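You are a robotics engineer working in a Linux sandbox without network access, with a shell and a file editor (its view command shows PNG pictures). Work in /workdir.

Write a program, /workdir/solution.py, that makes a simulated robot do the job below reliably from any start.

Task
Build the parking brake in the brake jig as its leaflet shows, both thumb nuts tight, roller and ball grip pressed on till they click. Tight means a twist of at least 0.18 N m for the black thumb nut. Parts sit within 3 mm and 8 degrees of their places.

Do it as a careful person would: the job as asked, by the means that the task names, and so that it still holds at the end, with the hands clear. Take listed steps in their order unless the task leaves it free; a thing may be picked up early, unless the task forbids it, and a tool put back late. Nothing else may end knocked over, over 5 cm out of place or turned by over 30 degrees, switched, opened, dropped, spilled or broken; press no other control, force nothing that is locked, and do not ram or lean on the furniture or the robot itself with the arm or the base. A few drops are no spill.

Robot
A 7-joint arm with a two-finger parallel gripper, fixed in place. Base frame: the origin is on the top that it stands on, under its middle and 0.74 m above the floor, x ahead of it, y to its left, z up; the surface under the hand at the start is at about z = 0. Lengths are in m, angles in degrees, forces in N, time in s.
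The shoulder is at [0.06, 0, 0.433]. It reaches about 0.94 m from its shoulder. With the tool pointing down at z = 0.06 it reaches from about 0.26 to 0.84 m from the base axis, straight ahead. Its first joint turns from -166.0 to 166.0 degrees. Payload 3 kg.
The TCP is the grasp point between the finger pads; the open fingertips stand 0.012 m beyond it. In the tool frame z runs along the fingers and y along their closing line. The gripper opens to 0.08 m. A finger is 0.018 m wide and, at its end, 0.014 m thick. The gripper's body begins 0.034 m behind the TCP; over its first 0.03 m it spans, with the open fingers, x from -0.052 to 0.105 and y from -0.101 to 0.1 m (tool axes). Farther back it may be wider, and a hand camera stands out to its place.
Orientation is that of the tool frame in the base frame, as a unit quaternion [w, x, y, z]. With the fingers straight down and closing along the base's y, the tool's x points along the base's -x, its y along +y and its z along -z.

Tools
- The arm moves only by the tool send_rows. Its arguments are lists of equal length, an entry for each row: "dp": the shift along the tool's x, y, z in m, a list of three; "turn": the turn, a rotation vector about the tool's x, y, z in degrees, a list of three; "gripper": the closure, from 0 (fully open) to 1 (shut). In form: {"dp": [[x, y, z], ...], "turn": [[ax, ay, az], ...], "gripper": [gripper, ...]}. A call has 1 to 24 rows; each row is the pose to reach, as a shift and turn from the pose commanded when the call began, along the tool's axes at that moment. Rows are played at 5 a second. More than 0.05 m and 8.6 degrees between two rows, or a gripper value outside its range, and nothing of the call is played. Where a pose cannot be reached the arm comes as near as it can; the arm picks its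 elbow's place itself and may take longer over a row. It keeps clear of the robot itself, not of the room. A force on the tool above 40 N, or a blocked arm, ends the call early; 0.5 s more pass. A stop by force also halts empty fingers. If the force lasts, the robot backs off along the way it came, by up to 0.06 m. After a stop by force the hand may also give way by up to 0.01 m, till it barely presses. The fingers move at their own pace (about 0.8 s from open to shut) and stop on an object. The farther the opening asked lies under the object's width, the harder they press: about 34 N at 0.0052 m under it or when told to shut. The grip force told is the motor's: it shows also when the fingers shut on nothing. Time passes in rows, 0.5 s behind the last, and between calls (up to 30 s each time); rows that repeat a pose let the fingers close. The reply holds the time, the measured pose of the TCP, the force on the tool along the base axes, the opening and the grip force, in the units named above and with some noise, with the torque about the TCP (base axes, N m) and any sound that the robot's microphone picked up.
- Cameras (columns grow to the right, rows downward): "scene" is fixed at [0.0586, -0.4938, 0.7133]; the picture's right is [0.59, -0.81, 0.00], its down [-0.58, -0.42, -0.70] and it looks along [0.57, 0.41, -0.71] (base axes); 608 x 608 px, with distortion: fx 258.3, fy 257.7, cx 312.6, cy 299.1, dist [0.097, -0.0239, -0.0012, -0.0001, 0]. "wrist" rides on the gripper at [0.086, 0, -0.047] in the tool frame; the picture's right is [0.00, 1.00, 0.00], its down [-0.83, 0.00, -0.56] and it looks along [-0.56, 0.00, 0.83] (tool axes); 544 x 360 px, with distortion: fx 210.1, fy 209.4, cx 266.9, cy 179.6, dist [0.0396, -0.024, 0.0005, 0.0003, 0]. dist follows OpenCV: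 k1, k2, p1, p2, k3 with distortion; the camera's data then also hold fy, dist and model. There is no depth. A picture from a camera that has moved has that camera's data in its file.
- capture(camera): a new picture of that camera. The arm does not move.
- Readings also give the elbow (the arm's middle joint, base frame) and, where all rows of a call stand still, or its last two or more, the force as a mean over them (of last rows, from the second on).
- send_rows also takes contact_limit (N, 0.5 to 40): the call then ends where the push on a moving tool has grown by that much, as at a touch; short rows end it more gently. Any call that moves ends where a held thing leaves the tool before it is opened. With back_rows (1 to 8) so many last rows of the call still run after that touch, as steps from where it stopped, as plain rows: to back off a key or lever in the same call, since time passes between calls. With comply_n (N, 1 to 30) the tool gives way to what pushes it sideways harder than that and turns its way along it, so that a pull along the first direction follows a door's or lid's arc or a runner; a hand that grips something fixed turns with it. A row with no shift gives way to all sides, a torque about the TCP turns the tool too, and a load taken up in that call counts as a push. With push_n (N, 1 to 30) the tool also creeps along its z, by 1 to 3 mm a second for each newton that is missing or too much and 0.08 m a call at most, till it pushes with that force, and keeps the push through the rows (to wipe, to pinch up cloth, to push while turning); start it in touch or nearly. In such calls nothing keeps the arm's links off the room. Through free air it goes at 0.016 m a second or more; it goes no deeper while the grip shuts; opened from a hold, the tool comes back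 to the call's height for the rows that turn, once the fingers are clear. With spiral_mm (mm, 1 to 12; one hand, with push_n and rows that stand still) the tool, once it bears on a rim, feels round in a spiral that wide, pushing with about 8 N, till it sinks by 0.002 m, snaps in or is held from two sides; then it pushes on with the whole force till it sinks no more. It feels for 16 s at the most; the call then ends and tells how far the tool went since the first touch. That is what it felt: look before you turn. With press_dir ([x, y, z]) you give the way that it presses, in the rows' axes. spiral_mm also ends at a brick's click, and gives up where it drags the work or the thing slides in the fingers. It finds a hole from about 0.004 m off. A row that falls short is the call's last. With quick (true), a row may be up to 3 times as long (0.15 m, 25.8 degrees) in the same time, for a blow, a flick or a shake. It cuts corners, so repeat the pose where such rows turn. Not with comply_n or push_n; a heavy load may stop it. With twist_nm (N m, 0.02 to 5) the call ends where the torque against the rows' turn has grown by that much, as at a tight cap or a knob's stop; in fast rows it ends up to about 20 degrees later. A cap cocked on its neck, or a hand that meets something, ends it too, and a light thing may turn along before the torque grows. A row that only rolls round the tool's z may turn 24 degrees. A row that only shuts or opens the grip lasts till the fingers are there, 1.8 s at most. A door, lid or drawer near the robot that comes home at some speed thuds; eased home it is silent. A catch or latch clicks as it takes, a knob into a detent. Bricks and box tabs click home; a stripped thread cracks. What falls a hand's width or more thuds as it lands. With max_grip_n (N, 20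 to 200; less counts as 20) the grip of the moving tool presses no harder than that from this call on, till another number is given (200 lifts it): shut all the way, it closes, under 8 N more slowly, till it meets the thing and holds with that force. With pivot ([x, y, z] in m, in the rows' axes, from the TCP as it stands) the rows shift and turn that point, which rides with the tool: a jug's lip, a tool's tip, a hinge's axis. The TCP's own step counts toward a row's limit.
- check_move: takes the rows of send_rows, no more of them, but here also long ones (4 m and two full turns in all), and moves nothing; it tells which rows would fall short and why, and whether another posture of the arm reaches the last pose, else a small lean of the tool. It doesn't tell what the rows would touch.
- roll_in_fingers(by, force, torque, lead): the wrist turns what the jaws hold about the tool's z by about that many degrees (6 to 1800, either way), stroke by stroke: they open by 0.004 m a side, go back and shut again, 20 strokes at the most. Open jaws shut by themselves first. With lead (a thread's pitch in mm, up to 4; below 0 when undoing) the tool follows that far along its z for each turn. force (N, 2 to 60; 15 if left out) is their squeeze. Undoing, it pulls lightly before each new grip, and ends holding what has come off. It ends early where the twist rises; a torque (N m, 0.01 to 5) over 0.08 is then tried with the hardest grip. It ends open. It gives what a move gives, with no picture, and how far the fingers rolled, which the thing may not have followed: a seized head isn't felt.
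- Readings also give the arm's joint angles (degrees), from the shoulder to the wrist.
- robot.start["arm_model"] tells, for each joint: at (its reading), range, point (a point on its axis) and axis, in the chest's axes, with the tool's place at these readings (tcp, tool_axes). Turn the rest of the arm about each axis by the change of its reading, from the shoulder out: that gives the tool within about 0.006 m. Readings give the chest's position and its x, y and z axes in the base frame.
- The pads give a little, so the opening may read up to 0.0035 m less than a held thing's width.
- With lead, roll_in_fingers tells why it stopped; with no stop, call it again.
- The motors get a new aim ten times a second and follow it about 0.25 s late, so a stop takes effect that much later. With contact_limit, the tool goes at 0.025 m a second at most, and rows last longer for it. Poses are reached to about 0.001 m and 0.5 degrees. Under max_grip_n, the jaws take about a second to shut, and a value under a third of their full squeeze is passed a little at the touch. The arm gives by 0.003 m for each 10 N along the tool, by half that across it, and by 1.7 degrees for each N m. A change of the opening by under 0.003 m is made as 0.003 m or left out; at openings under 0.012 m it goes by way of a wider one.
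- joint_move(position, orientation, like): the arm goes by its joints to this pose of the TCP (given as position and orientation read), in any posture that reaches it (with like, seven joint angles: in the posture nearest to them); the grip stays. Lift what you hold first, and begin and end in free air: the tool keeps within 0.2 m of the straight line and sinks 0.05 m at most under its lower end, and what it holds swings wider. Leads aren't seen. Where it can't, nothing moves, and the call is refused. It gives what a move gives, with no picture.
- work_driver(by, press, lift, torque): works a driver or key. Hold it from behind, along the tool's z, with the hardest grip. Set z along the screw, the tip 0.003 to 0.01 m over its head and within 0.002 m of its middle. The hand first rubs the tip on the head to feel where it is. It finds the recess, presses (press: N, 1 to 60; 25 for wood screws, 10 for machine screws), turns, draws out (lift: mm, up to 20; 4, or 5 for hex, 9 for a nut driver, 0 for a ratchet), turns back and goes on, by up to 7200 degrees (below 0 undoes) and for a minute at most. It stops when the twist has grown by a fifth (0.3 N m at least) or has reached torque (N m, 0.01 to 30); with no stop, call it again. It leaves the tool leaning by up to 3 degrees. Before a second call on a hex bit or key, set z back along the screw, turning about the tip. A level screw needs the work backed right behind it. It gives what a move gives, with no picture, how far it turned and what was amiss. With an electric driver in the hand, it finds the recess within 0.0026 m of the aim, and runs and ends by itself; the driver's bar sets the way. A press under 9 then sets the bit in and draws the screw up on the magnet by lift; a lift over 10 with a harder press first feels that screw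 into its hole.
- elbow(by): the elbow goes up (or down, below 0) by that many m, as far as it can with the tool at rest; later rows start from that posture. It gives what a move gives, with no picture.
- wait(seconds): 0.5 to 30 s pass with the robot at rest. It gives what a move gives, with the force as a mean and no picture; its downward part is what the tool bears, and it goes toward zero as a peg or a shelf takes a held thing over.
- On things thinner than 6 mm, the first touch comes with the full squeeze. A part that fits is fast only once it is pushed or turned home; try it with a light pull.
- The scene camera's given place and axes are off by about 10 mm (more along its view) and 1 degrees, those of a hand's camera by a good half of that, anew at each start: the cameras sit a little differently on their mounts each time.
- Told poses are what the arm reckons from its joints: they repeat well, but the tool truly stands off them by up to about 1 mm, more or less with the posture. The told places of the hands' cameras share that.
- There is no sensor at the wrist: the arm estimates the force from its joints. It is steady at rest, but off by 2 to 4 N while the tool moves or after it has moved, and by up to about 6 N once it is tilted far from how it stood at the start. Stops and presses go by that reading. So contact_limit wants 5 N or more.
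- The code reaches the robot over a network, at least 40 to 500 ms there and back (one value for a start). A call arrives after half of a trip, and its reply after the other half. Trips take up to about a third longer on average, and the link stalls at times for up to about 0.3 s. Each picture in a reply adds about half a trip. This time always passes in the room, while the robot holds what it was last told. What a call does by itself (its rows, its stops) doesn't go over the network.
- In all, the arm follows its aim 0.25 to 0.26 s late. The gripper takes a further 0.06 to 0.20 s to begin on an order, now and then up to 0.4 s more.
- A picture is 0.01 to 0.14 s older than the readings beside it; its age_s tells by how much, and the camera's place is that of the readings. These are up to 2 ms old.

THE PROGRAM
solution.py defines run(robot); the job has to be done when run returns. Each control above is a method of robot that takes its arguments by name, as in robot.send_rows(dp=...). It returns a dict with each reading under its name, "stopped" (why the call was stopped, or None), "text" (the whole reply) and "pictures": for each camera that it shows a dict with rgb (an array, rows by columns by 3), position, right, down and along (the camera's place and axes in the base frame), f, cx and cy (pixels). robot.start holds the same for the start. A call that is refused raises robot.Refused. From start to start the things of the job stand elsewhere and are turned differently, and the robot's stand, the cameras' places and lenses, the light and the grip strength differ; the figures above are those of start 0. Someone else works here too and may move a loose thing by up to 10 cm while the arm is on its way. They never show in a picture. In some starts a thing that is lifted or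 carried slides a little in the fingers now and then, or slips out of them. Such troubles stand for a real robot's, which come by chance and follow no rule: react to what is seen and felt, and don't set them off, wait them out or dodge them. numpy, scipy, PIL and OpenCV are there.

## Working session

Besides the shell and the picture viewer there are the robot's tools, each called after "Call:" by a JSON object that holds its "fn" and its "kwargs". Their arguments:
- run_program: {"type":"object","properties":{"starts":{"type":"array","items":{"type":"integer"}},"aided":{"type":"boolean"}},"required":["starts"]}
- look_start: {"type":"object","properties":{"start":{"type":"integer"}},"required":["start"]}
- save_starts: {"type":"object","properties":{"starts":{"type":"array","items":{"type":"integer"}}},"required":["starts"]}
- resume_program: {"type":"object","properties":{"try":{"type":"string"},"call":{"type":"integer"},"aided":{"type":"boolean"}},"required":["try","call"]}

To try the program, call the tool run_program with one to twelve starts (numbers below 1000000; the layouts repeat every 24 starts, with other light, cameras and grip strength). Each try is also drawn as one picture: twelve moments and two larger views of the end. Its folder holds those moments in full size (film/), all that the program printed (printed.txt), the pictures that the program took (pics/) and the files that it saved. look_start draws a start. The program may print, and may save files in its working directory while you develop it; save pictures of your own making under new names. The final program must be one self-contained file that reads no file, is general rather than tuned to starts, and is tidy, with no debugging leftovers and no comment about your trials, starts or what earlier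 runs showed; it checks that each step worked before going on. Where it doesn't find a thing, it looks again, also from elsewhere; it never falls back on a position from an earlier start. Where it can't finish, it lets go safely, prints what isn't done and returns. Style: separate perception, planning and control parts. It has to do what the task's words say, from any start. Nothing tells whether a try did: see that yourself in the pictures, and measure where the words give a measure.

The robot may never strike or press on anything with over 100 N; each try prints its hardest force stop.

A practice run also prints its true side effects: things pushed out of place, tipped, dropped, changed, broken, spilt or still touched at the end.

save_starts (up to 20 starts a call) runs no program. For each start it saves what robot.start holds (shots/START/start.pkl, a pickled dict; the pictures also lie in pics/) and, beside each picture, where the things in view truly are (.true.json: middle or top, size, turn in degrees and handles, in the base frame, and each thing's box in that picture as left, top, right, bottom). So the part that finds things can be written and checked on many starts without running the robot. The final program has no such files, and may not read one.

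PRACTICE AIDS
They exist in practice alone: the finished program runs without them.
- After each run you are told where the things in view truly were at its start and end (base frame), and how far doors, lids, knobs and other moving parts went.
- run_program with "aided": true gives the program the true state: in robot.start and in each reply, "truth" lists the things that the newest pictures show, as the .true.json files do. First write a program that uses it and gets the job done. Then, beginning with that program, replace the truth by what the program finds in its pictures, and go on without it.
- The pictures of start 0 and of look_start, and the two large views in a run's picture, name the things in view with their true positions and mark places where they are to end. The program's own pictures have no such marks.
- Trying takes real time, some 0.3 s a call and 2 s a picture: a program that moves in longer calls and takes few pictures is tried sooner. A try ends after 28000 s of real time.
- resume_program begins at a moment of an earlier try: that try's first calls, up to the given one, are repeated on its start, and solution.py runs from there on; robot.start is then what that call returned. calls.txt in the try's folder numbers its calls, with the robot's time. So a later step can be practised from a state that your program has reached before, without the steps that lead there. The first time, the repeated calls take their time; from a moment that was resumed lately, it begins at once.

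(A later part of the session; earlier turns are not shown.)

```bash
cd /workdir && cat src/c3_world.py src/c4_checks.py src/d1_kinematics.py src/d2_room.py
```

```text
class Thing:
    """One thing in the scene, as last seen. Its pose is None while it is lost."""

    def __init__(self, name):
        self.name, self.kind, self.pose = name, KINDS[name], None

    @property
    def body(self):
        return self.kind.body

    @property
    def centre(self):
        return apply(self.pose, self.body.centre)


class World:
    """What is known of the scene."""
    PART_NAMES = ('link', 'cover', 'collar', 'collar', 'lever', 'ball grip', 'bush', 'bush', 'mount', 'roller',
                  'thumb nut', 'thumb nut', 'shoe arm')

    def __init__(self):
        self.jig, self.leaflet = Thing('jig'), Thing('leaflet')
        self.boards = [Thing('first board'), Thing('second board')]
        self.parts, self.seats = [Thing(name) for name in self.PART_NAMES], leaflet_steps(self.jig)

    def shapes(self, without=()):
        """All known things as (body, pose)."""
        things = [self.jig, self.leaflet] + self.boards + self.parts
        shapes = [(thing.body, thing.pose) for thing in things if thing.pose is not None and thing not in without]
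        return shapes + [(STAND, np.eye(4))] + ([] if self.jig.pose is None else [(FIXTURES, self.jig.pose)])

    def assembly(self):
        return [self.jig] + [seat.part for seat in self.seats if seat.part]

    def loose(self):
        return [part for part in self.parts if part not in self.assembly() and part.pose is not None]

    def lying_on(self, part):
        """The loose parts that reach over this one."""
        def covers(other):
            points = apply(other.pose, other.body.surface)
            points = points[np.linalg.norm((points - part.centre)[:, :2], axis=1) < part.body.radius]
            return any(np.any(part.body.distance(apply(inverse(part.pose), points - drop * EZ)) < -1 * MM)
                       for drop in np.arange(5, 30, 4) * MM)
        return [other for other in self.loose() if other is not part and covers(other)]

    def on_jig(self):
        """The loose parts that reach over the jig's plate."""
        return [part for part in self.loose()
                if JIG_PLATE.distance(apply(inverse(self.jig.pose) @ part.pose, part.body.surface) * (1, 1, 0)
                                      + 7 * MM * EZ).min() < 0]


# ======================================================================================================================
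# Perception: checks on things that are known already
# ======================================================================================================================

def has_gone(part, views, known):
    """Whether the views show the part's place, and nothing of its colour there."""
    points, shares = apply(part.pose, part.kind.inside), []
    for view in views:
        shown = view.sees(points, known)
        if shown.mean() > 0.6 and np.linalg.norm(view.eye - part.centre) < 0.36:
            shares.append(sample(view.likeness(part.kind.material), view.project(points[shown])[0][None]).mean())
    return bool(shares) and max(shares) < 0.2


def bore_signs(frame, views, known):
    """For the roller's foot and its top: how much darker the end's middle is than its rim, or None if it isn't seen."""
    circle, signs = np.array([turn(EZ, angle) @ EX for angle in range(0, 360, 15)]), []
    for height, outward in ((0, -frame[:3, 2]), (ROLLER.corners[:, 2].max(), frame[:3, 2])):
        middle, rim = (apply(frame, np.vstack([circle * r * MM + height * EZ for r in radii])) for radii in ((1, 2.5), (7.2, 8.6)))
        seen = [view for view in views if angle_between(view.eye - middle[0], outward) < 56
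                and np.linalg.norm(view.eye - middle[0]) < 0.26 and view.sees(middle, known).all()]
        greys = [[np.median(sample(view.image.mean(2), view.project(points)[0][None])) + 2 for points in (rim, middle)]
                 for view in seen]
        signs.append(max(np.log(light / dark) for light, dark in greys) if greys else None)
    return signs


def bare_bench(views, jig):
    """Points in front of the jig round which the views show nothing but the bench."""
    cell = 0.01
    grid = np.stack(np.meshgrid(np.arange(-0.55, 0.5, cell), np.arange(-0.42, -0.07, cell)), -1)
    points = apply(jig, np.dstack([grid, np.zeros(grid.shape[:2])])) * (1, 1, 0)
    bare = np.pad(Evidence(views, 'bench')(points) > 0.5, 1).astype(np.uint8)
    room = cv2.distanceTransform(bare, cv2.DIST_L2, 3)[1:-1, 1:-1] * cell
    return points[(room > 0.035) & (grid[..., 1] > -0.33)]


def register(view, things, others):
    """Corrects a view's pose by things that stand fast, the arm's reckoning being a little off. Gives the motion from
    where things are to where the arm reckons them."""
    motion = Fit([(thing.body, thing.pose) for thing in things], [view], others,
                 (1.5 * MM, 1.5 * MM, 0.8 * MM, 0.005, 0.005, 0.015), play=0.01 * MM).motion
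    view.pose = inverse(motion) @ view.pose
    return motion


def seen_in_place(body, frame, views, others, play, yaws=(0,)):
    """The pose of a part that lies level and may have shifted by about play, or turned by one of the yaws."""
    fits = [Fit([(body, frame @ flat_pose(0, 0, 0, yaw))], views, others,
                (play, play, 1e-6, 1e-6, 1e-6, play / 0.04), play=0.2 * MM) for yaw in yaws]
    return max(fits, key=lambda fit: fit.share * (1.08 if fit is fits[0] else 1)).pose


def follow_assembly(world, views, others, disturbed):
    """Notes where the built parts sit now. The mount and its two arms have some play; the others ride on them."""
    seats = [seat for seat in world.seats if seat.part]
    for seat, offset in [(seat, inverse(seat.pose) @ seat.part.pose) for seat in seats]:
        part = seat.part
        part.pose = seat.pose @ offset
        if part.name in ('mount', 'lever', 'shoe arm'):
            rest = [(thing.body, thing.pose) for thing in world.assembly() if thing is not part] + others
            yaws = (0, -3, 3, 6, 9) if disturbed and part.name == 'mount' and len(seats) < 6 else (0,)
            part.pose = seen_in_place(part.body, part.pose, views, rest, (1 if disturbed else 0.4) * MM, yaws)


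def seen_in_hand(kind, view, held_at):
    """The fit of a part between the fingers, and whether it has swung there. One view can't tell a slide along the
    fingers from one across them; it is taken for the first, as the part's weight pulls that way."""
    def best(slides, swings, slack):
        starts = [view.tool @ nudged(held_at, np.r_[x * MM, 0, z * MM, 0, swing, 0], 0.003 * EZ)
                  for x, z in slides for swing in swings]
        return max((Fit([(kind.body, start)], [view], (), slack, axes=view.tool[:3, :3],
                        centre=apply(view.tool, 0.003 * EZ), play=0.01 * MM) for start in starts), key=lambda fit: fit.share)

    def outdoes(fit, other):
        pixels = [view.project(apply(frame, kind.skin))[0] for frame in (fit.pose, other.pose)]
        return fit.share > 1.15 * other.share + 0.02 and np.linalg.norm(pixels[0] - pixels[1], axis=1).max() > 3.5

    tight = (0.1 * MM, 0.5 * MM, 1.5 * MM) + (0.1 * kind.body.radius,) * 3
    stayed, slid = best([(0, 0)], [0], tight), best([(0, z) for z in (-3, 3, 6, 9)], [0], tight)
    swung = best([(0, 0), (0, 5), (-4, 0), (4, 2)], (-0.25, -0.08, 0.08, 0.25), (3 * MM, 1 * MM, 3 * MM, 0.02, 0.08, 0.02))
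    straight = slid if outdoes(slid, stayed) else stayed
    return (swung, True) if outdoes(swung, straight) else (straight, False)


# ======================================================================================================================
# Planning: the arm's kinematics
# ======================================================================================================================

class Kinematics:
    """The seven-joint arm. Joint angles are those of the readings."""
    LINKS = ((0, 0.0, 0), (0, 0, -90), (0, 0.316, 90), (0.0825, 0, 90), (-0.0825, 0.384, -90), (0, 0, 90),
             (0.088, 0, 90))
    SIGNS = np.array([1, 1, 1, -1, 1, -1, 1])
    ZEROS = np.array([0, 0, 0, 0, 0, 180, 45])
    TOOL = flat_pose(0, 0, 0.2072, 135)
    POSTURE_WEIGHTS = np.array([0.05, 0, 0.8, 0, 0.6, 0, 0.02])
    # Spheres (link, x, y, z, radius) round the elbow, the forearm and the wrist.
    SPHERES = np.array([
        (3, 0, 0, 0.05, 0.06), (3, 0, 0, -0.05, 0.06), (3, -0.08, 0.08, 0, 0.06), (4, 0, 0, -0.23, 0.058),
        (4, 0, 0.045, -0.18, 0.045), (4, 0, 0.08, -0.12, 0.035), (4, 0, 0.085, -0.06, 0.038), (4, 0, 0.08, 0, 0.052),
        (4, 0, 0.03, 0, 0.052), (5, 0, 0, 0.005, 0.052), (5, 0.088, 0.04, 0, 0.048), (5, 0.088, -0.015, 0, 0.048),
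        (6, 0, 0, 0.075, 0.046), (6, 0.035, 0.035, 0.083, 0.026), (6, 0.05, 0.05, 0.083, 0.022)])

    def __init__(self, start):
        model = start['arm_model']
        self.shoulder = np.array(start['chest position']) + model['point'][0]
        self.low, self.high = np.array(model['range']).T

    def frames(self, joints):
        """The frames of the seven links and of the tool, for one or many sets of joint angles."""
        angles = np.radians(np.asarray(joints) * self.SIGNS + self.ZEROS)
        frame, frames = pose(self.shoulder), []
        for k, (reach, rise, twist) in enumerate(self.LINKS):
            spin = np.zeros(angles.shape[:-1] + (4, 4))
            spin[..., 0, 0] = spin[..., 1, 1] = np.cos(angles[..., k])
            spin[..., 1, 0] = np.sin(angles[..., k])
            spin[..., 0, 1] = -spin[..., 1, 0]
            spin[..., 2, 2], spin[..., 3, 3], spin[..., 2, 3] = 1, 1, rise
            c, s = np.cos(np.radians(twist)), np.sin(np.radians(twist))
            frame = frame @ np.array([[1, 0, 0, reach], [0, c, -s, 0], [0, s, c, 0], [0, 0, 0, 1]]) @ spin
            frames.append(frame)
        return np.stack(frames + [frame @ self.TOOL], -3)

    def tool(self, joints):
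        return self.frames(joints)[..., 7, :, :]

    def spheres(self, joints):
        frames = self.frames(joints)[..., self.SPHERES[:, 0].astype(int), :, :]
        return np.einsum('...ij,...j->...i', frames[..., :3, :3], self.SPHERES[:, 1:4]) + frames[..., :3, 3]

    def awkwardness(self, joints):
        """How far postures are from an upright elbow and a straight wrist, and how near to a joint's end."""
        room = np.minimum(joints - self.low, self.high - joints)
        cost = (np.sum(self.POSTURE_WEIGHTS * (joints / 60) ** 2, -1) + np.sum(np.maximum(0, 1 - room / 14) ** 2, -1) * 1.5
                + np.maximum(0, 1 - joints[..., 3] / 50) ** 2 * 4)
        return np.where(room.min(-1) > 2.5, cost, np.inf)

    def is_easy(self, joints):
        """Whether the arm is neither folded up nor twisted."""
        return (joints[..., 3] < 161) & (np.abs(joints[..., 2]) < 45) & (np.abs(joints[..., 4]) < 95)

    def solve(self, tools, wrists):
        """For each tool pose and each of its angles of the last joint, the four postures (not numbers if none)."""
        def spun(axis, angles):
            return Rotation.from_rotvec(np.nan_to_num(angles).reshape(-1, 1) * axis).as_matrix().reshape(angles.shape + (3, 3))

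        def times(rotations, vectors):
            return np.einsum('...ij,...j->...i', rotations, vectors)

        upper, fore = -0.0825 - 0.316j, -0.0825 + 0.384j
        q7 = np.radians(wrists + self.ZEROS[6])[..., None]
        sixth = (tools[:, :3, :3] @ self.TOOL[:3, :3].T)[:, None, None] @ spun(-EZ, q7) @ turn(EX, -90)
        flange = tools[:, :3, 3] - self.TOOL[2, 3] * tools[:, :3, 2]
        back = times(sixth.swapaxes(-1, -2), (self.shoulder - flange)[:, None, None]) + 0.088 * EX
        with np.errstate(invalid='ignore'):
            bend = np.arccos((abs(upper) ** 2 + abs(fore) ** 2 - np.sum(back ** 2, -1)) / (2 * abs(upper * fore)))
            q4 = bend + np.angle(upper) - np.angle(fore)
            chord = upper * np.exp(-1j * q4) - fore
            rise = np.arcsin(chord.imag / np.hypot(back[..., 0], back[..., 1]))
        q6 = np.concatenate([rise, np.pi - rise], -1) - np.arctan2(back[..., 1], back[..., 0])
        back = times(spun(EZ, q6), back) * np.sign(chord.real)[..., None]
        q5 = np.arctan2(back[..., 2], back[..., 0])
        third = sixth @ spun(-EZ, q6) @ spun(-EY, q5) @ spun(-EZ, q4) @ turn(EX, -90)
        q1, q3 = np.arctan2(third[..., 1, 2], third[..., 0, 2]), np.arctan2(third[..., 2, 1], -third[..., 2, 0])
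        q2 = np.arccos(np.clip(third[..., 2, 2], -1, 1))
        angles = np.concatenate([np.stack(np.broadcast_arrays(q1 + half, sign * q2, q3 + half, q4, q5, q6, q7), -1)
                                 for half, sign in ((0, 1), (np.pi, -1))], -2)
        joints, middle = (np.degrees(angles) - self.ZEROS) * self.SIGNS, (self.low + self.high) / 2
        return ((joints - middle + 180) % 360 - 180 + middle).reshape(len(tools), -1, 7)

    def solve_near(self, tool, joints, spread):
        """The easy posture for a tool pose that is nearest to the joint angles, or None."""
        postures = self.solve(tool[None], joints[6] + np.linspace(-spread, spread, 41)[None])[0]
        costs = np.nan_to_num(np.sum((postures - joints) ** 2, 1), nan=np.inf) / (30 * spread) + self.awkwardness(postures)
        return postures[costs.argmin()] if costs.min() < np.inf else None


# ======================================================================================================================
# Planning: room for the hand, and ways through it
# ======================================================================================================================

class Room:
    """How much room the hand, the arm and a held part have among some things (body, pose) and over the bench."""
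    PALM_MARGIN, ARM_MARGIN, PLENTY = 3 * MM, 8 * MM, 0.03

    def __init__(self, things, floor=0.0):
        self.things, self.floor = things, floor
        self.large = [(solid, inverse(frame)) for body, frame in things for solid in body.solids if solid.large]
        self.points = np.vstack([apply(frame, body.surface) for body, frame in things])
        self.tree = cKDTree(self.points)

    def from_large(self, points, near=0.06):
        """The distance of points from the bench and from the large solids."""
        room, flat = points[..., 2] - self.floor, points.reshape(-1, 3)
        middle = (flat.min(0) + flat.max(0)) / 2
        for solid, back in self.large:
            if solid.distance(apply(back, middle)) < np.linalg.norm(flat.max(0) - middle) + near:
                room = np.minimum(room, solid.distance(apply(back, points)))
        return room

    def for_points(self, points):
        return np.minimum(self.from_large(points), self.tree.query(points, distance_upper_bound=0.12)[0])

    def for_hand(self, tools, gaps):
        gaps = np.broadcast_to(gaps, len(tools))
        batches = [self._for_hand(tools[k:k + 100], gaps[k:k + 100]) for k in range(0, len(tools), 100)]
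        return np.concatenate(batches or [[]])

    def _for_hand(self, tools, gaps):
        axes, places = tools[:, :3, :3], tools[:, None, :3, 3]
        tips = FINGER.corners + gaps[:, None, None] / 2 * EY
        tips = np.concatenate([tips, tips * (1, -1, 1)], 1) @ axes.transpose(0, 2, 1) + places
        palms = PALM.corners @ axes.transpose(0, 2, 1) + places
        room = np.minimum(self.from_large(tips).min(1), self.from_large(palms).min(1) - self.PALM_MARGIN)
        corners = np.concatenate([tips, palms], 1).reshape(-1, 3)
        near = np.all((self.points > corners.min(0) - self.PLENTY) & (self.points < corners.max(0) + self.PLENTY), 1)
        return np.minimum(room, hand_distance((self.points[near] - places) @ axes, gaps, self.PALM_MARGIN))

    def for_arm(self, kinematics, joints):
        return (self.for_points(kinematics.spheres(joints)) - kinematics.SPHERES[:, 4]).min(-1) - self.ARM_MARGIN

    def for_part(self, body, frames):
        points = body.surface[::1 + len(body.surface) // 150]
        return self.for_points(points @ frames[:, :3, :3].transpose(0, 2, 1) + frames[:, None, :3, 3]).min(1)


def hand_distance(points, gaps, palm_margin):
    """How near sets of points, each in the frame of its tool, come to the hand; up to Room.PLENTY."""
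    room = np.full(len(points), Room.PLENTY)
    points = points.astype(np.float32)
    points[..., 1] = np.abs(points[..., 1])
    for body, shifts, margin in ((FINGER, gaps / 2, 0), (PALM, 0 * gaps, palm_margin)):
        for solid in body.solids:
            low, high = solid.corners.min(0) - Room.PLENTY, solid.corners.max(0) + Room.PLENTY
            rows, columns = np.nonzero((points[..., 2] > low[2]) & (points[..., 2] < high[2])
                                       & (points[..., 0] > low[0]) & (points[..., 0] < high[0])
                                       & (points[..., 1] < high[1] + shifts[:, None]))
            np.minimum.at(room, rows, solid.distance(points[rows, columns] - shifts[rows, None] * EY) - margin)
    return room


class Pilot:
    """Plans the arm's postures, its ways and its viewpoints."""
    TRAVEL_WEIGHTS = np.array([1.0, 1.0, 0.7, 0.7, 0.5, 0.5, 0.35]) / 90
    BERTH = 0.018

    def __init__(self, start):
        self.kinematics = Kinematics(start)

    def travel(self, a, b):
        return np.linalg.norm((a - b) * self.TRAVEL_WEIGHTS, axis=-1)

    def postures(self, room, tools, rise=0.0):
        """Joint angles for tool poses, and their awkwardness; infinite where the arm can't get there. They are chosen
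        so that the tool can also rise from there."""
        def rated(wrists):
            postures = kinematics.solve(tools, wrists)
            costs = kinematics.awkwardness(postures)
            if rise:
                costs = (costs + np.minimum(kinematics.awkwardness(kinematics.solve(shifted(tools, rise * EZ), wrists)), 8)) / 2
            return postures, costs

        kinematics, rows = self.kinematics, np.arange(len(tools))
        if not len(tools):
            return np.zeros((0, 7)), np.zeros(0)
        coarse = rated(np.tile(np.arange(kinematics.low[6] + 4, kinematics.high[6], 9), (len(tools), 1)))
        fine = rated(np.nan_to_num(coarse[0][rows, coarse[1].argmin(1), 6:]) + np.array([-4.5, -3, -1.5, 1.5, 3, 4.5]))
        postures, costs = (np.concatenate(pair, 1) for pair in zip(coarse, fine))
        joints, best = np.zeros((len(tools), 7)), np.full(len(tools), np.inf)
        for column in np.argsort(costs, 1).T[[0, 6, 9, 12, 15]]:
            open_ = np.flatnonzero((best == np.inf) & (costs[rows, column] < np.inf))
            if len(open_):
                open_ = open_[room.for_arm(kinematics, postures[open_, column[open_]]) > 0]
                joints[open_], best[open_] = postures[open_, column[open_]], costs[open_, column[open_]]
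        return joints, best

    def follow(self, room, joints, tools):
        """The posture after the tool has gone through these poses, or None if the arm can't follow."""
        for tool in tools:
            before, joints = joints, self.kinematics.solve_near(tool, joints, 3)
            if joints is None or np.abs(joints - before).max() > 25 or room.for_arm(self.kinematics, joints) < 0:
                return None
        return joints

    def clearance(self, room, joints, gap, load):
        """The room left in some postures; load is a held body with its pose in the tool, or None."""
        tools = self.kinematics.tool(joints)
        free = np.minimum(room.for_hand(tools, gap), room.for_arm(self.kinematics, joints))
        return np.minimum(free, room.for_part(load[0], tools @ load[1])) if load else free

    def way_is_free(self, room, start, goal, gap, load):
        """Whether an even turn of the joints keeps clear; near its ends, the way may be as tight as they are."""
        joints = np.linspace(start, goal, 4 + int(np.abs(goal - start).max() / 2.5))
        free, places = self.clearance(room, joints, gap, load), self.kinematics.tool(joints)[:, :3, 3]
        gone = np.cumsum(np.r_[0, np.linalg.norm(np.diff(places, axis=0), axis=1) + 1 * MM])
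        wanted = np.minimum(free[0] + 0.1 * gone, free[-1] + 0.1 * (gone[-1] - gone)) - 1 * MM
        return np.all(free >= np.minimum(wanted, self.BERTH))

    def postures_above(self, joints):
        """Easy postures in which the tool stands higher than in this one."""
        tool = self.kinematics.tool(joints)
        outward = (tool[:3, 3] - self.kinematics.shoulder) * (1, 1, 0)
        bearing, excess = np.degrees(np.arctan2(outward[1], outward[0])), np.linalg.norm(outward) - 0.5
        lifted = [self.kinematics.solve_near(shifted(tool, rise * EZ - np.clip(excess, -rise, rise / 2) * unit(outward)),
                                             joints, 15) for rise in (0.04, 0.09, 0.17)]
        lifted = [posture for posture in lifted if posture is not None and self.kinematics.is_easy(posture)]
        return lifted + [joints - (0, 8, 0, 0, 0, 0, 0), np.r_[bearing, 5, 0, 145, 0, 30, joints[6]],
                         np.r_[bearing, -20, 0, 140, 0, 60, joints[6]]]

    def route(self, room, start, goal, gap, load=None):
        """Postures that lead from start to goal by the shortest free way, or None."""
        if self.way_is_free(room, start, goal, gap, load):
            return [goal]
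        stops = np.array([start, goal] + [posture for joints in (start, goal, (start + goal) / 2)
                                          for posture in self.postures_above(joints)])
        free = self.clearance(room, stops, gap, load)
        stops = stops[(np.arange(len(stops)) < 2) | (free > np.clip(free[:2].min() + 3 * MM, 6 * MM, self.BERTH))]
        lengths, checked = self.travel(stops[:, None], stops) + 0.2, set()
        lengths[0, 1] = np.inf
        for _ in range(45):
            before, path = dijkstra(lengths, indices=0, return_predecessors=True)[1], [1]
            while path[0] > 0:
                path.insert(0, before[path[0]])
            if path[0] < 0:
                break
            legs = [leg for leg in zip(path, path[1:]) if leg not in checked]
            if not legs:
                return list(stops[path[1:]])
            checked.add(legs[0])
            if not self.way_is_free(room, *stops[list(legs[0])], gap, load):
                lengths[legs[0]] = lengths[legs[0][::-1]] = np.inf
        return None

    def viewpoints(self, room, target, distances, leans, gap):
        """Postures in which the camera looks at the target, leaning so far from the vertical: joints, eyes, costs."""
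        aim = CAMERA[:3, :3] @ unit((0, -0.12, 1))
        choices = list(itertools.product(range(len(distances)), range(len(leans)), range(0, 360, 30)))
        axes = np.array([turn(EZ, yaw) @ DOWN @ turn(EY, angle_between(aim, EZ) - leans[k]) for _, k, yaw in choices])
        eyes = target - np.array([distances[k] for k, _, _ in choices])[:, None] * (axes @ aim)
        tools = np.array([pose(eye - rotation @ CAMERA[:3, 3], rotation) for eye, rotation in zip(eyes, axes)])
        free = room.for_hand(tools, gap) > self.BERTH
        joints, costs = self.postures(room, tools[free])
        costs += np.array([0.6 * near + 0.35 * lean for near, lean, _ in choices])[free]
        good = (costs < np.inf) & self.kinematics.is_easy(joints)
        return joints[good], eyes[free][good], costs[good]
```

```bash
cd /workdir && cat src/d3_grips.py src/e1_arm.py
```

```text
# ======================================================================================================================
# Planning: grips, and where to take and put a part
# ======================================================================================================================

# Where a part can be held: the place (mm), the closing line, the width there (mm) and what speaks against it.
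SITES = {
    'mount': [((40, 32, 22), EY, 35.7, 0), ((46, 42, 25), EX, 31.8, 1.5), ((46, 40, 16.75), EZ, 33.5, 2),
              ((16, 0, 3.8), EY, 28, 2)],
    'bush': [((0, 0, 9), EY, 11.8, 0), ((0, 0, 12.5), EY, 11.8, 0.3), ((0, 0, 1.5), EY, 20, 2)],
    'lever': [((x, 0, 4.9), EY, 18, cost) for x, cost in ((-21, 0), (-32, 0.3), (-45, 0.8), (-60, 1.5), (20, 1))]
    + [((-35, 0, 4.9), EZ, 9.8, 1), ((-95, 0, 18), EX, 7.1, 3)],
    'shoe arm': [((x, 0, 4.9), EY, 18, cost) for x, cost in ((21, 0), (31, 0.3), (43, 0.8), (55, 1.5))]
    + [((24, 0, 4.9), EZ, 9.8, 1)] + [((72, 0, 33), turn(EZ, yaw) @ EX, 9.8, 2) for yaw in range(0, 180, 30)],
    'link': [((x, 0, 3.4), EY, 16, cost) for x, cost in ((23.3, 0), (15, 0.1), (8, 0.3), (2, 1))]
    + [((23.3, 0, 3.4), EX, 62.6, 2), ((23.3, 0, 3.4), EZ, 6.8, 1)],
    'collar': [((0, 0, 5.35), EY, 17.8, 0)],
    'cover': [((x, -8, 2.85), EY, 42, cost) for x, cost in ((28, 0), (25, 0.1), (22.5, 0.3))]
    + [((28, -4, 2.85), EZ, 5.7, 1)],
    'thumb nut': [((0, 0, 13.5), EY, 25.6, 0)],
    'roller': [((0, 0, z), EY, 22, cost) for z, cost in ((23, 0.2), (31, 0), (38, 0.1))],
    'ball grip': [((0, 0, 21.1), EY, 31.4, 0)]}


def lean_of(tools):
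    """How far tools lean from pointing straight down."""
    return np.degrees(np.arccos(np.clip(-tools[..., 2, 2], -1, 1)))


class Grips:
    """The ways to hold a sort of part: tool poses in the part's frame, the widths held and costs. A skew grip meets
    the faces at an angle; it serves only to put the part down somewhere better."""
    DEPTHS = np.array([0, 3, 5, 7, 8, 9, 10, 11, 12]) * MM

    def __init__(self, kind):
        rows = [row for site in SITES[kind.name] for row in self._at_site(kind, *site)]
        self.frames, self.widths, self.costs, self.skew = map(np.array, zip(*rows))

    def _at_site(self, kind, place, closing, width, cost):
        place, width = np.array(place) * MM, width * MM
        x, z = np.meshgrid(*[np.arange(-25, 25.1, 0.7) * MM] * 2)
        plane, rows = np.c_[x.ravel(), 0 * x.ravel(), z.ravel()], []
        upright = align(EY, closing) @ DOWN

        def within(y):
            return plane[kind.body.distance(place + (plane + y * EY) @ upright.T) < 0]

        faces = [within(side * (width / 2 - 0.4 * MM)) for side in (1, -1)]
        bulges = np.vstack([within(side * (width / 2 + 0.7 * MM)) for side in (1, -1)])
        for tilt, depth in itertools.product(range(0, 360, 10), self.DEPTHS):
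            def on_pad(points, margin, back):
                local = points @ turn(EY, tilt) + depth * EZ
                return np.sum((np.abs(local[:, 0]) < 8.5 * MM + margin) & (local[:, 2] < 11.5 * MM + margin)
                              & (local[:, 2] > -back))

            if not on_pad(bulges, 1.3 * MM, 1):
                rows.append((upright @ turn(EY, tilt), depth, min(on_pad(face, 0, 5.5 * MM) for face in faces)))
        most = max(area for *_, area in rows)
        for (axes, depth, area), roll in itertools.product(rows, [0] if kind.round else [0, -15, 15, -30, 30]):
            for half_turn in [0] if kind.round else [0, 180]:
                if area > 0.3 * most:
                    rotation = axes @ turn(EX, roll) @ turn(EZ, half_turn)
                    yield (pose(place - depth * rotation[:, 2], rotation), width + abs(roll) * 0.12 * MM,
                           cost + 2.5 * (1 - area / most) ** 2 + 20 * abs(depth - 3 * MM) + abs(roll) / 10, roll != 0)


class Reach:
    """A tool pose at a part or a place, the opening of the fingers there, the poses on the way out, and the arm's
    posture where the way in begins."""

    def __init__(self, tool, gap, way, joints):
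        self.tool, self.gap, self.way, self.joints = tool, gap, way, joints


class Planner:
    """Chooses how to take a part and how to put it on its seat or aside."""
    RISE, LET_GO, SNUG = 0.055, 5 * MM, 0.7 * MM
    LEAN_LIMITS = ((62, 42, 16), (50, 35, 12), (40, 28, 8), (25, 20, 4), (0, 0, 0))

    def __init__(self, pilot):
        self.pilot, self.grips, self.failures = pilot, {name: Grips(KINDS[name]) for name in SITES}, []

    def rate(self, room, tools, gaps):
        """Costs and postures for the open hand to be at the tool poses; the cost is infinite where it can't."""
        gaps, costs, joints = np.broadcast_to(gaps, len(tools)), np.full(len(tools), np.inf), np.zeros((len(tools), 7))
        free = np.flatnonzero(room.for_hand(tools, gaps) > self.SNUG)
        above = room.for_hand(shifted(tools[free], 4 * MM * EZ), gaps[free])
        joints[free], costs[free] = self.pilot.postures(room, tools[free], self.RISE)
        costs[free] = 0.7 * costs[free] + 3 * ramp(above, 4.5 * MM, 0) ** 2 + (lean_of(tools[free]) / 45) ** 2
        for failure in self.failures:
            costs += 2 * ramp(np.linalg.norm((tools - failure) * (1, 1, 1, 40), axis=(1, 2)), 1, 0)
        return costs, joints

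    def ways_out(self, tool):
        low = shifted(tool, 0.012 * EZ)
        yield [shifted(tool, self.RISE * EZ)]
        yield [low, shifted(low, -self.RISE * tool[:3, 2])]
        for angle in (0, 45, -45, 90, -90):
            aside = shifted(low, 0.04 * turn(EZ, angle) @ unit(tool[:3, 3] * (1, 1, 0)))
            yield [low, aside, shifted(aside, self.RISE * EZ)]

    def reach(self, room, tool, gap, joints, ways, load=None):
        """The first of the ways that is free for the hand, the arm and a load (the room above it, the room round it,
        its body, its pose in the tool)."""
        for way in ways:
            tools = np.array([blend(a, b, share) for a, b in zip([tool] + way, way)
                              for share in np.linspace(0, 1, 2 + int(apart(a, b)[0] / 0.006))[1:]])
            if room.for_hand(tools, gap).min() < self.SNUG:
                continue
            if load and load[len(way) > 1].for_part(load[2], tools[1:] @ load[3]).min() < 1 * MM:
                continue
            top = self.pilot.follow(room, joints, list(tools[2::3]) + way[-1:])
            if top is not None:
                return Reach(tool, gap, way, top)
        return None

    def overlook(self, room, reach):
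        """Lets the way in begin where the camera looks nearly straight down on the grip, if there is room."""
        top = reach.way[-1]
        aside = (reach.tool[:3, 3] - apply(top, CAMERA[:3, 3])) * (1, 1, 0)
        aside *= np.clip(1 - 0.03 / np.linalg.norm(aside), 0, 0.7)
        tools = np.array([shifted(top, share * (aside + 0.01 * EZ)) for share in np.linspace(0.2, 1, 5)])
        joints = self.pilot.follow(room, reach.joints, tools) if room.for_hand(tools, reach.gap).min() > 8 * MM else None
        if joints is not None and self.pilot.kinematics.is_easy(joints):
            reach.joints = joints
        return reach

    def seatings(self, room, kind, seat, grips, widths):
        """For each grip: the cost of the best way to set the part on its seat, with the tool's pose, the posture and
        the height above the seat at which the hand has to let go."""
        tools = kind.likenesses(seat.pose)[::2 if kind.round else 1, None] @ grips
        best = [(np.inf, None, None, 0)] * len(grips)
        for short in (0, 2 * MM, 4 * MM):
            wanted = (lean_of(tools) <= seat.lean) & [cost > 600 * short + 0.5 for cost, *_ in best]
            index, chosen = np.nonzero(wanted)[1], shifted(tools[wanted], short * EZ)
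            costs, joints = self.rate(room, chosen, widths[index] + self.LET_GO)
            costs += 600 * short + (lean_of(chosen) / 15) ** 2 + seat.wrist_cost * ((joints[:, 6] + 45) / 90) ** 2
            for k, *option in zip(index, costs, chosen, joints):
                best[k] = min(best[k], (*option, short), key=lambda entry: entry[0])
        return best

    def set_downs(self, body, grips, width):
        """Tool orientations that set the part down on the bench as nearly upright as the hand allows, with their costs."""
        ups, costs, best = grips[:, 2, :3], np.full(len(grips), np.inf), np.zeros((len(grips), 3, 3))
        pitch, roll = np.degrees(np.arctan2(ups[:, 0], -ups[:, 2])), np.degrees(np.arcsin(np.clip(ups[:, 1], -1, 1)))
        tips = FINGER.corners + (width + self.LET_GO) / 2 * EY
        tips, corners = np.vstack([tips, tips * (1, -1, 1)]), body.corners[::3]
        for ahead, back, side in self.LEAN_LIMITS:
            p, r = np.radians(np.clip(pitch, -back, ahead)), np.radians(np.clip(roll, -side, side))
            up = np.c_[np.sin(p) * np.cos(r), np.sin(r), -np.cos(p) * np.cos(r)]
            own_up = np.einsum('nij,nj->ni', grips[:, :3, :3], up)
            bottom = (own_up @ corners.T).min(1)
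            lowest = np.minimum((up @ tips.T).min(1), (up @ PALM.corners.T).min(1) - Room.PALM_MARGIN)
            tilt, lean = (np.degrees(np.arccos(np.clip(value, -1, 1))) for value in (np.sum(up * ups, 1), -up[:, 2]))
            cost = (ramp(tilt, 2, 16) * (7 + 150 * (own_up @ body.centre - bottom)) + 7 * ramp(tilt, 100, 125)
                    + tilt / 40 + (lean / 40) ** 2)
            better = (lowest + np.sum(own_up * grips[:, :3, 3], 1) - bottom > 1.3 * MM) & (cost < costs)
            across = unit(np.cross(up, EX))
            costs[better], best[better] = cost[better], np.stack([np.cross(across, up), across, up], 1)[better]
        return costs, best

    def taking(self, world, part, seat, joints):
        """The best way to take a part, for its seat if it can go straight there: the reach and the width held."""
        grips, room, others = self.grips[part.name], Room(world.shapes()), Room(world.shapes([part]))
        overhead = Room(world.shapes(world.parts + world.boards + [world.jig]))
        frames = part.kind.likenesses(part.pose)
        for skew, spare in ((False, 9 * MM), (False, 5 * MM), (True, 9 * MM)):
            tools = frames[:, None] @ grips.frames
            wanted = (lean_of(tools) < 62) & (np.abs(tools[..., 2, 1]) < 0.45) & (grips.skew == skew) & (tools[..., 2, 3] > 0.008)
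            index, tools = np.nonzero(wanted)[1], tools[wanted]
            gaps = np.minimum(grips.widths[index] + spare, 0.08)
            costs, postures = self.rate(room, tools, gaps)
            used = np.unique(index[costs < np.inf])
            if not len(used):
                continue
            onward = np.full(len(grips.frames), np.inf)
            onward[used] = 6 + self.set_downs(part.body, grips.frames[used], grips.widths[used].max())[0]
            if seat and not skew:
                direct = self.seatings(others, part.kind, seat, grips.frames[used], grips.widths[used])
                onward[used] = np.minimum(onward[used], [cost for cost, *_ in direct])
            costs += grips.costs[index] + onward[index] + 0.2 * self.pilot.travel(postures, joints)
            for k in np.argsort(costs)[:min(40, np.sum(costs < np.inf))]:
                load = overhead, others, part.body, inverse(tools[k]) @ part.pose
                reach = self.reach(room, tools[k], gaps[k], postures[k], self.ways_out(tools[k]), load)
                if reach and self.pilot.route(room, joints, self.overlook(room, reach).joints, gaps[k]):
                    reach.cost = costs[k]
                    return reach, grips.widths[index[k]]
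        return None, 0

    def seating(self, room, part, seat, held_at, width):
        """The way to put the held part on its seat, and the height above it at which to let go."""
        cost, tool, joints, short = self.seatings(room, part.kind, seat, inverse(held_at)[None], np.array([width]))[0]
        if cost == np.inf:
            return None, 0
        above = shifted(tool, (seat.entry + 0.02 - short) * EZ)
        return self.reach(room, tool, width + self.LET_GO, joints, [[above]]), short

    def parking(self, room, part, held_at, width, spots, joints):
        """The way to put the held part down on one of the spots of bare bench."""
        axes = self.set_downs(part.body, inverse(held_at)[None], width)[1][0]
        spare = room.tree.query(spots)[0] - part.body.radius
        bearing = np.abs(np.linalg.norm(spots[:, :2], axis=1) - 0.5)
        worth = 4 * ramp(spare, 0.06, 0.01) + (bearing / 0.12) ** 2 + 2 * np.linalg.norm(spots - part.centre, axis=1)
        for spot in spots[np.argsort(worth)[:np.sum(spare > 0.01)]][:60:3]:
            tools = np.array([pose(rotation=turn(EZ, yaw) @ axes) for yaw in range(0, 360, 30)])
            for tool in tools:
                frame = tool @ held_at
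                tool[:3, 3] = spot - np.r_[apply(frame, part.body.centre)[:2], apply(frame, part.body.corners)[:, 2].min()]
            costs, postures = self.rate(room, tools, width + self.LET_GO)
            costs += 0.5 * self.pilot.travel(postures, joints)
            for k in np.argsort(costs)[:np.sum(costs < np.inf)]:
                reach = self.reach(room, tools[k], width + self.LET_GO, postures[k], self.ways_out(tools[k]))
                if reach and self.pilot.route(room, joints, reach.joints, width, (part.body, held_at)):
                    return reach
        return None


# ======================================================================================================================
# Control: the arm
# ======================================================================================================================

class Arm:
    """The robot's calls in terms of poses. aim is the pose that the robot was last told to hold."""
    FULL_GAP = 0.08

    def __init__(self, robot):
        self.robot, self.reading = robot, robot.start
        self.aim, self.closure = self.tool, 1 - self.gap / self.FULL_GAP

    @property
    def tool(self):
        w, x, y, z = self.reading['orientation']
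        return pose(self.reading['position'], Rotation.from_quat([x, y, z, w]).as_matrix())

    @property
    def joints(self):
        return np.array(self.reading['joint angles'])

    @property
    def gap(self):
        return self.reading['finger_gap']

    @property
    def force(self):
        return np.array(self.reading['force'])

    def call(self, name, **arguments):
        """Makes a call; tells why it was stopped, or None."""
        try:
            self.reading = getattr(self.robot, name)(**arguments)
        except self.robot.Refused as refusal:
            raise Refusal(f'the robot refused a move ({refusal})') from refusal
        return self.reading['stopped']

    def picture(self):
        return self.robot.capture(camera='wrist')['pictures']['wrist']

    def rest(self, seconds=0.5):
        self.call('wait', seconds=seconds)

    def rows(self, tools, **options):
        """Plays up to 24 poses of the tool that lie on a line; tells whether the call was stopped."""
        start, steps = self.aim, inverse(self.aim) @ np.asarray(tools)
        stopped = self.call('send_rows', dp=steps[:, :3, 3].tolist(), turn=turn_vector(steps[:, :3, :3]).tolist(),
                            gripper=[self.closure] * len(steps), **options)
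        way, gone = (frame[:3, 3] - start[:3, 3] for frame in (tools[-1], self.tool))
        self.aim = blend(start, tools[-1], np.clip(gone @ way / max(way @ way, 1e-9), 0, 1)) if stopped else tools[-1]
        if 'the measured one' in self.reading['text']:
            self.aim = self.tool
        return bool(stopped)

    def line(self, target, step=0.015, **options):
        """Moves the tool along a straight line, step by step; tells whether it was stopped on the way."""
        distance, angle = apart(self.aim, target)
        count = int(np.ceil(max(distance / step, angle / 5, 1)))
        tools = [blend(self.aim, target, k / count) for k in range(1, count + 1)]
        return any(self.rows(tools[k:k + 24], **options) for k in range(0, count, 24))

    def set_gap(self, gap):
        self.closure = float(np.clip(1 - gap / self.FULL_GAP, 0, 1))
        self.rows([self.aim])

    def swing(self, tool, joints):
        x, y, z, w = Rotation.from_matrix(tool[:3, :3]).as_quat().tolist()
        stopped = self.call('joint_move', position=tool[:3, 3].tolist(), orientation=[w, x, y, z], like=joints.tolist())
        self.aim = self.tool if stopped else tool
        if stopped:
            raise Trouble('the arm was stopped on its way')

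    def roll(self, **options):
        """Turns what the fingers hold about the tool's z, and ends open; tells why it stopped, or None."""
        stopped = self.call('roll_in_fingers', **options)
        self.aim, self.closure = self.tool, float(np.clip(1 - self.gap / self.FULL_GAP, 0, 1))
        return stopped

    def ease(self):
        """Gives way until the tool hardly presses any more."""
        strain = self.tool[:3, 3] - self.aim[:3, 3]
        if np.linalg.norm(strain) > 1 * MM:
            self.rows([shifted(self.aim, strain)])
```

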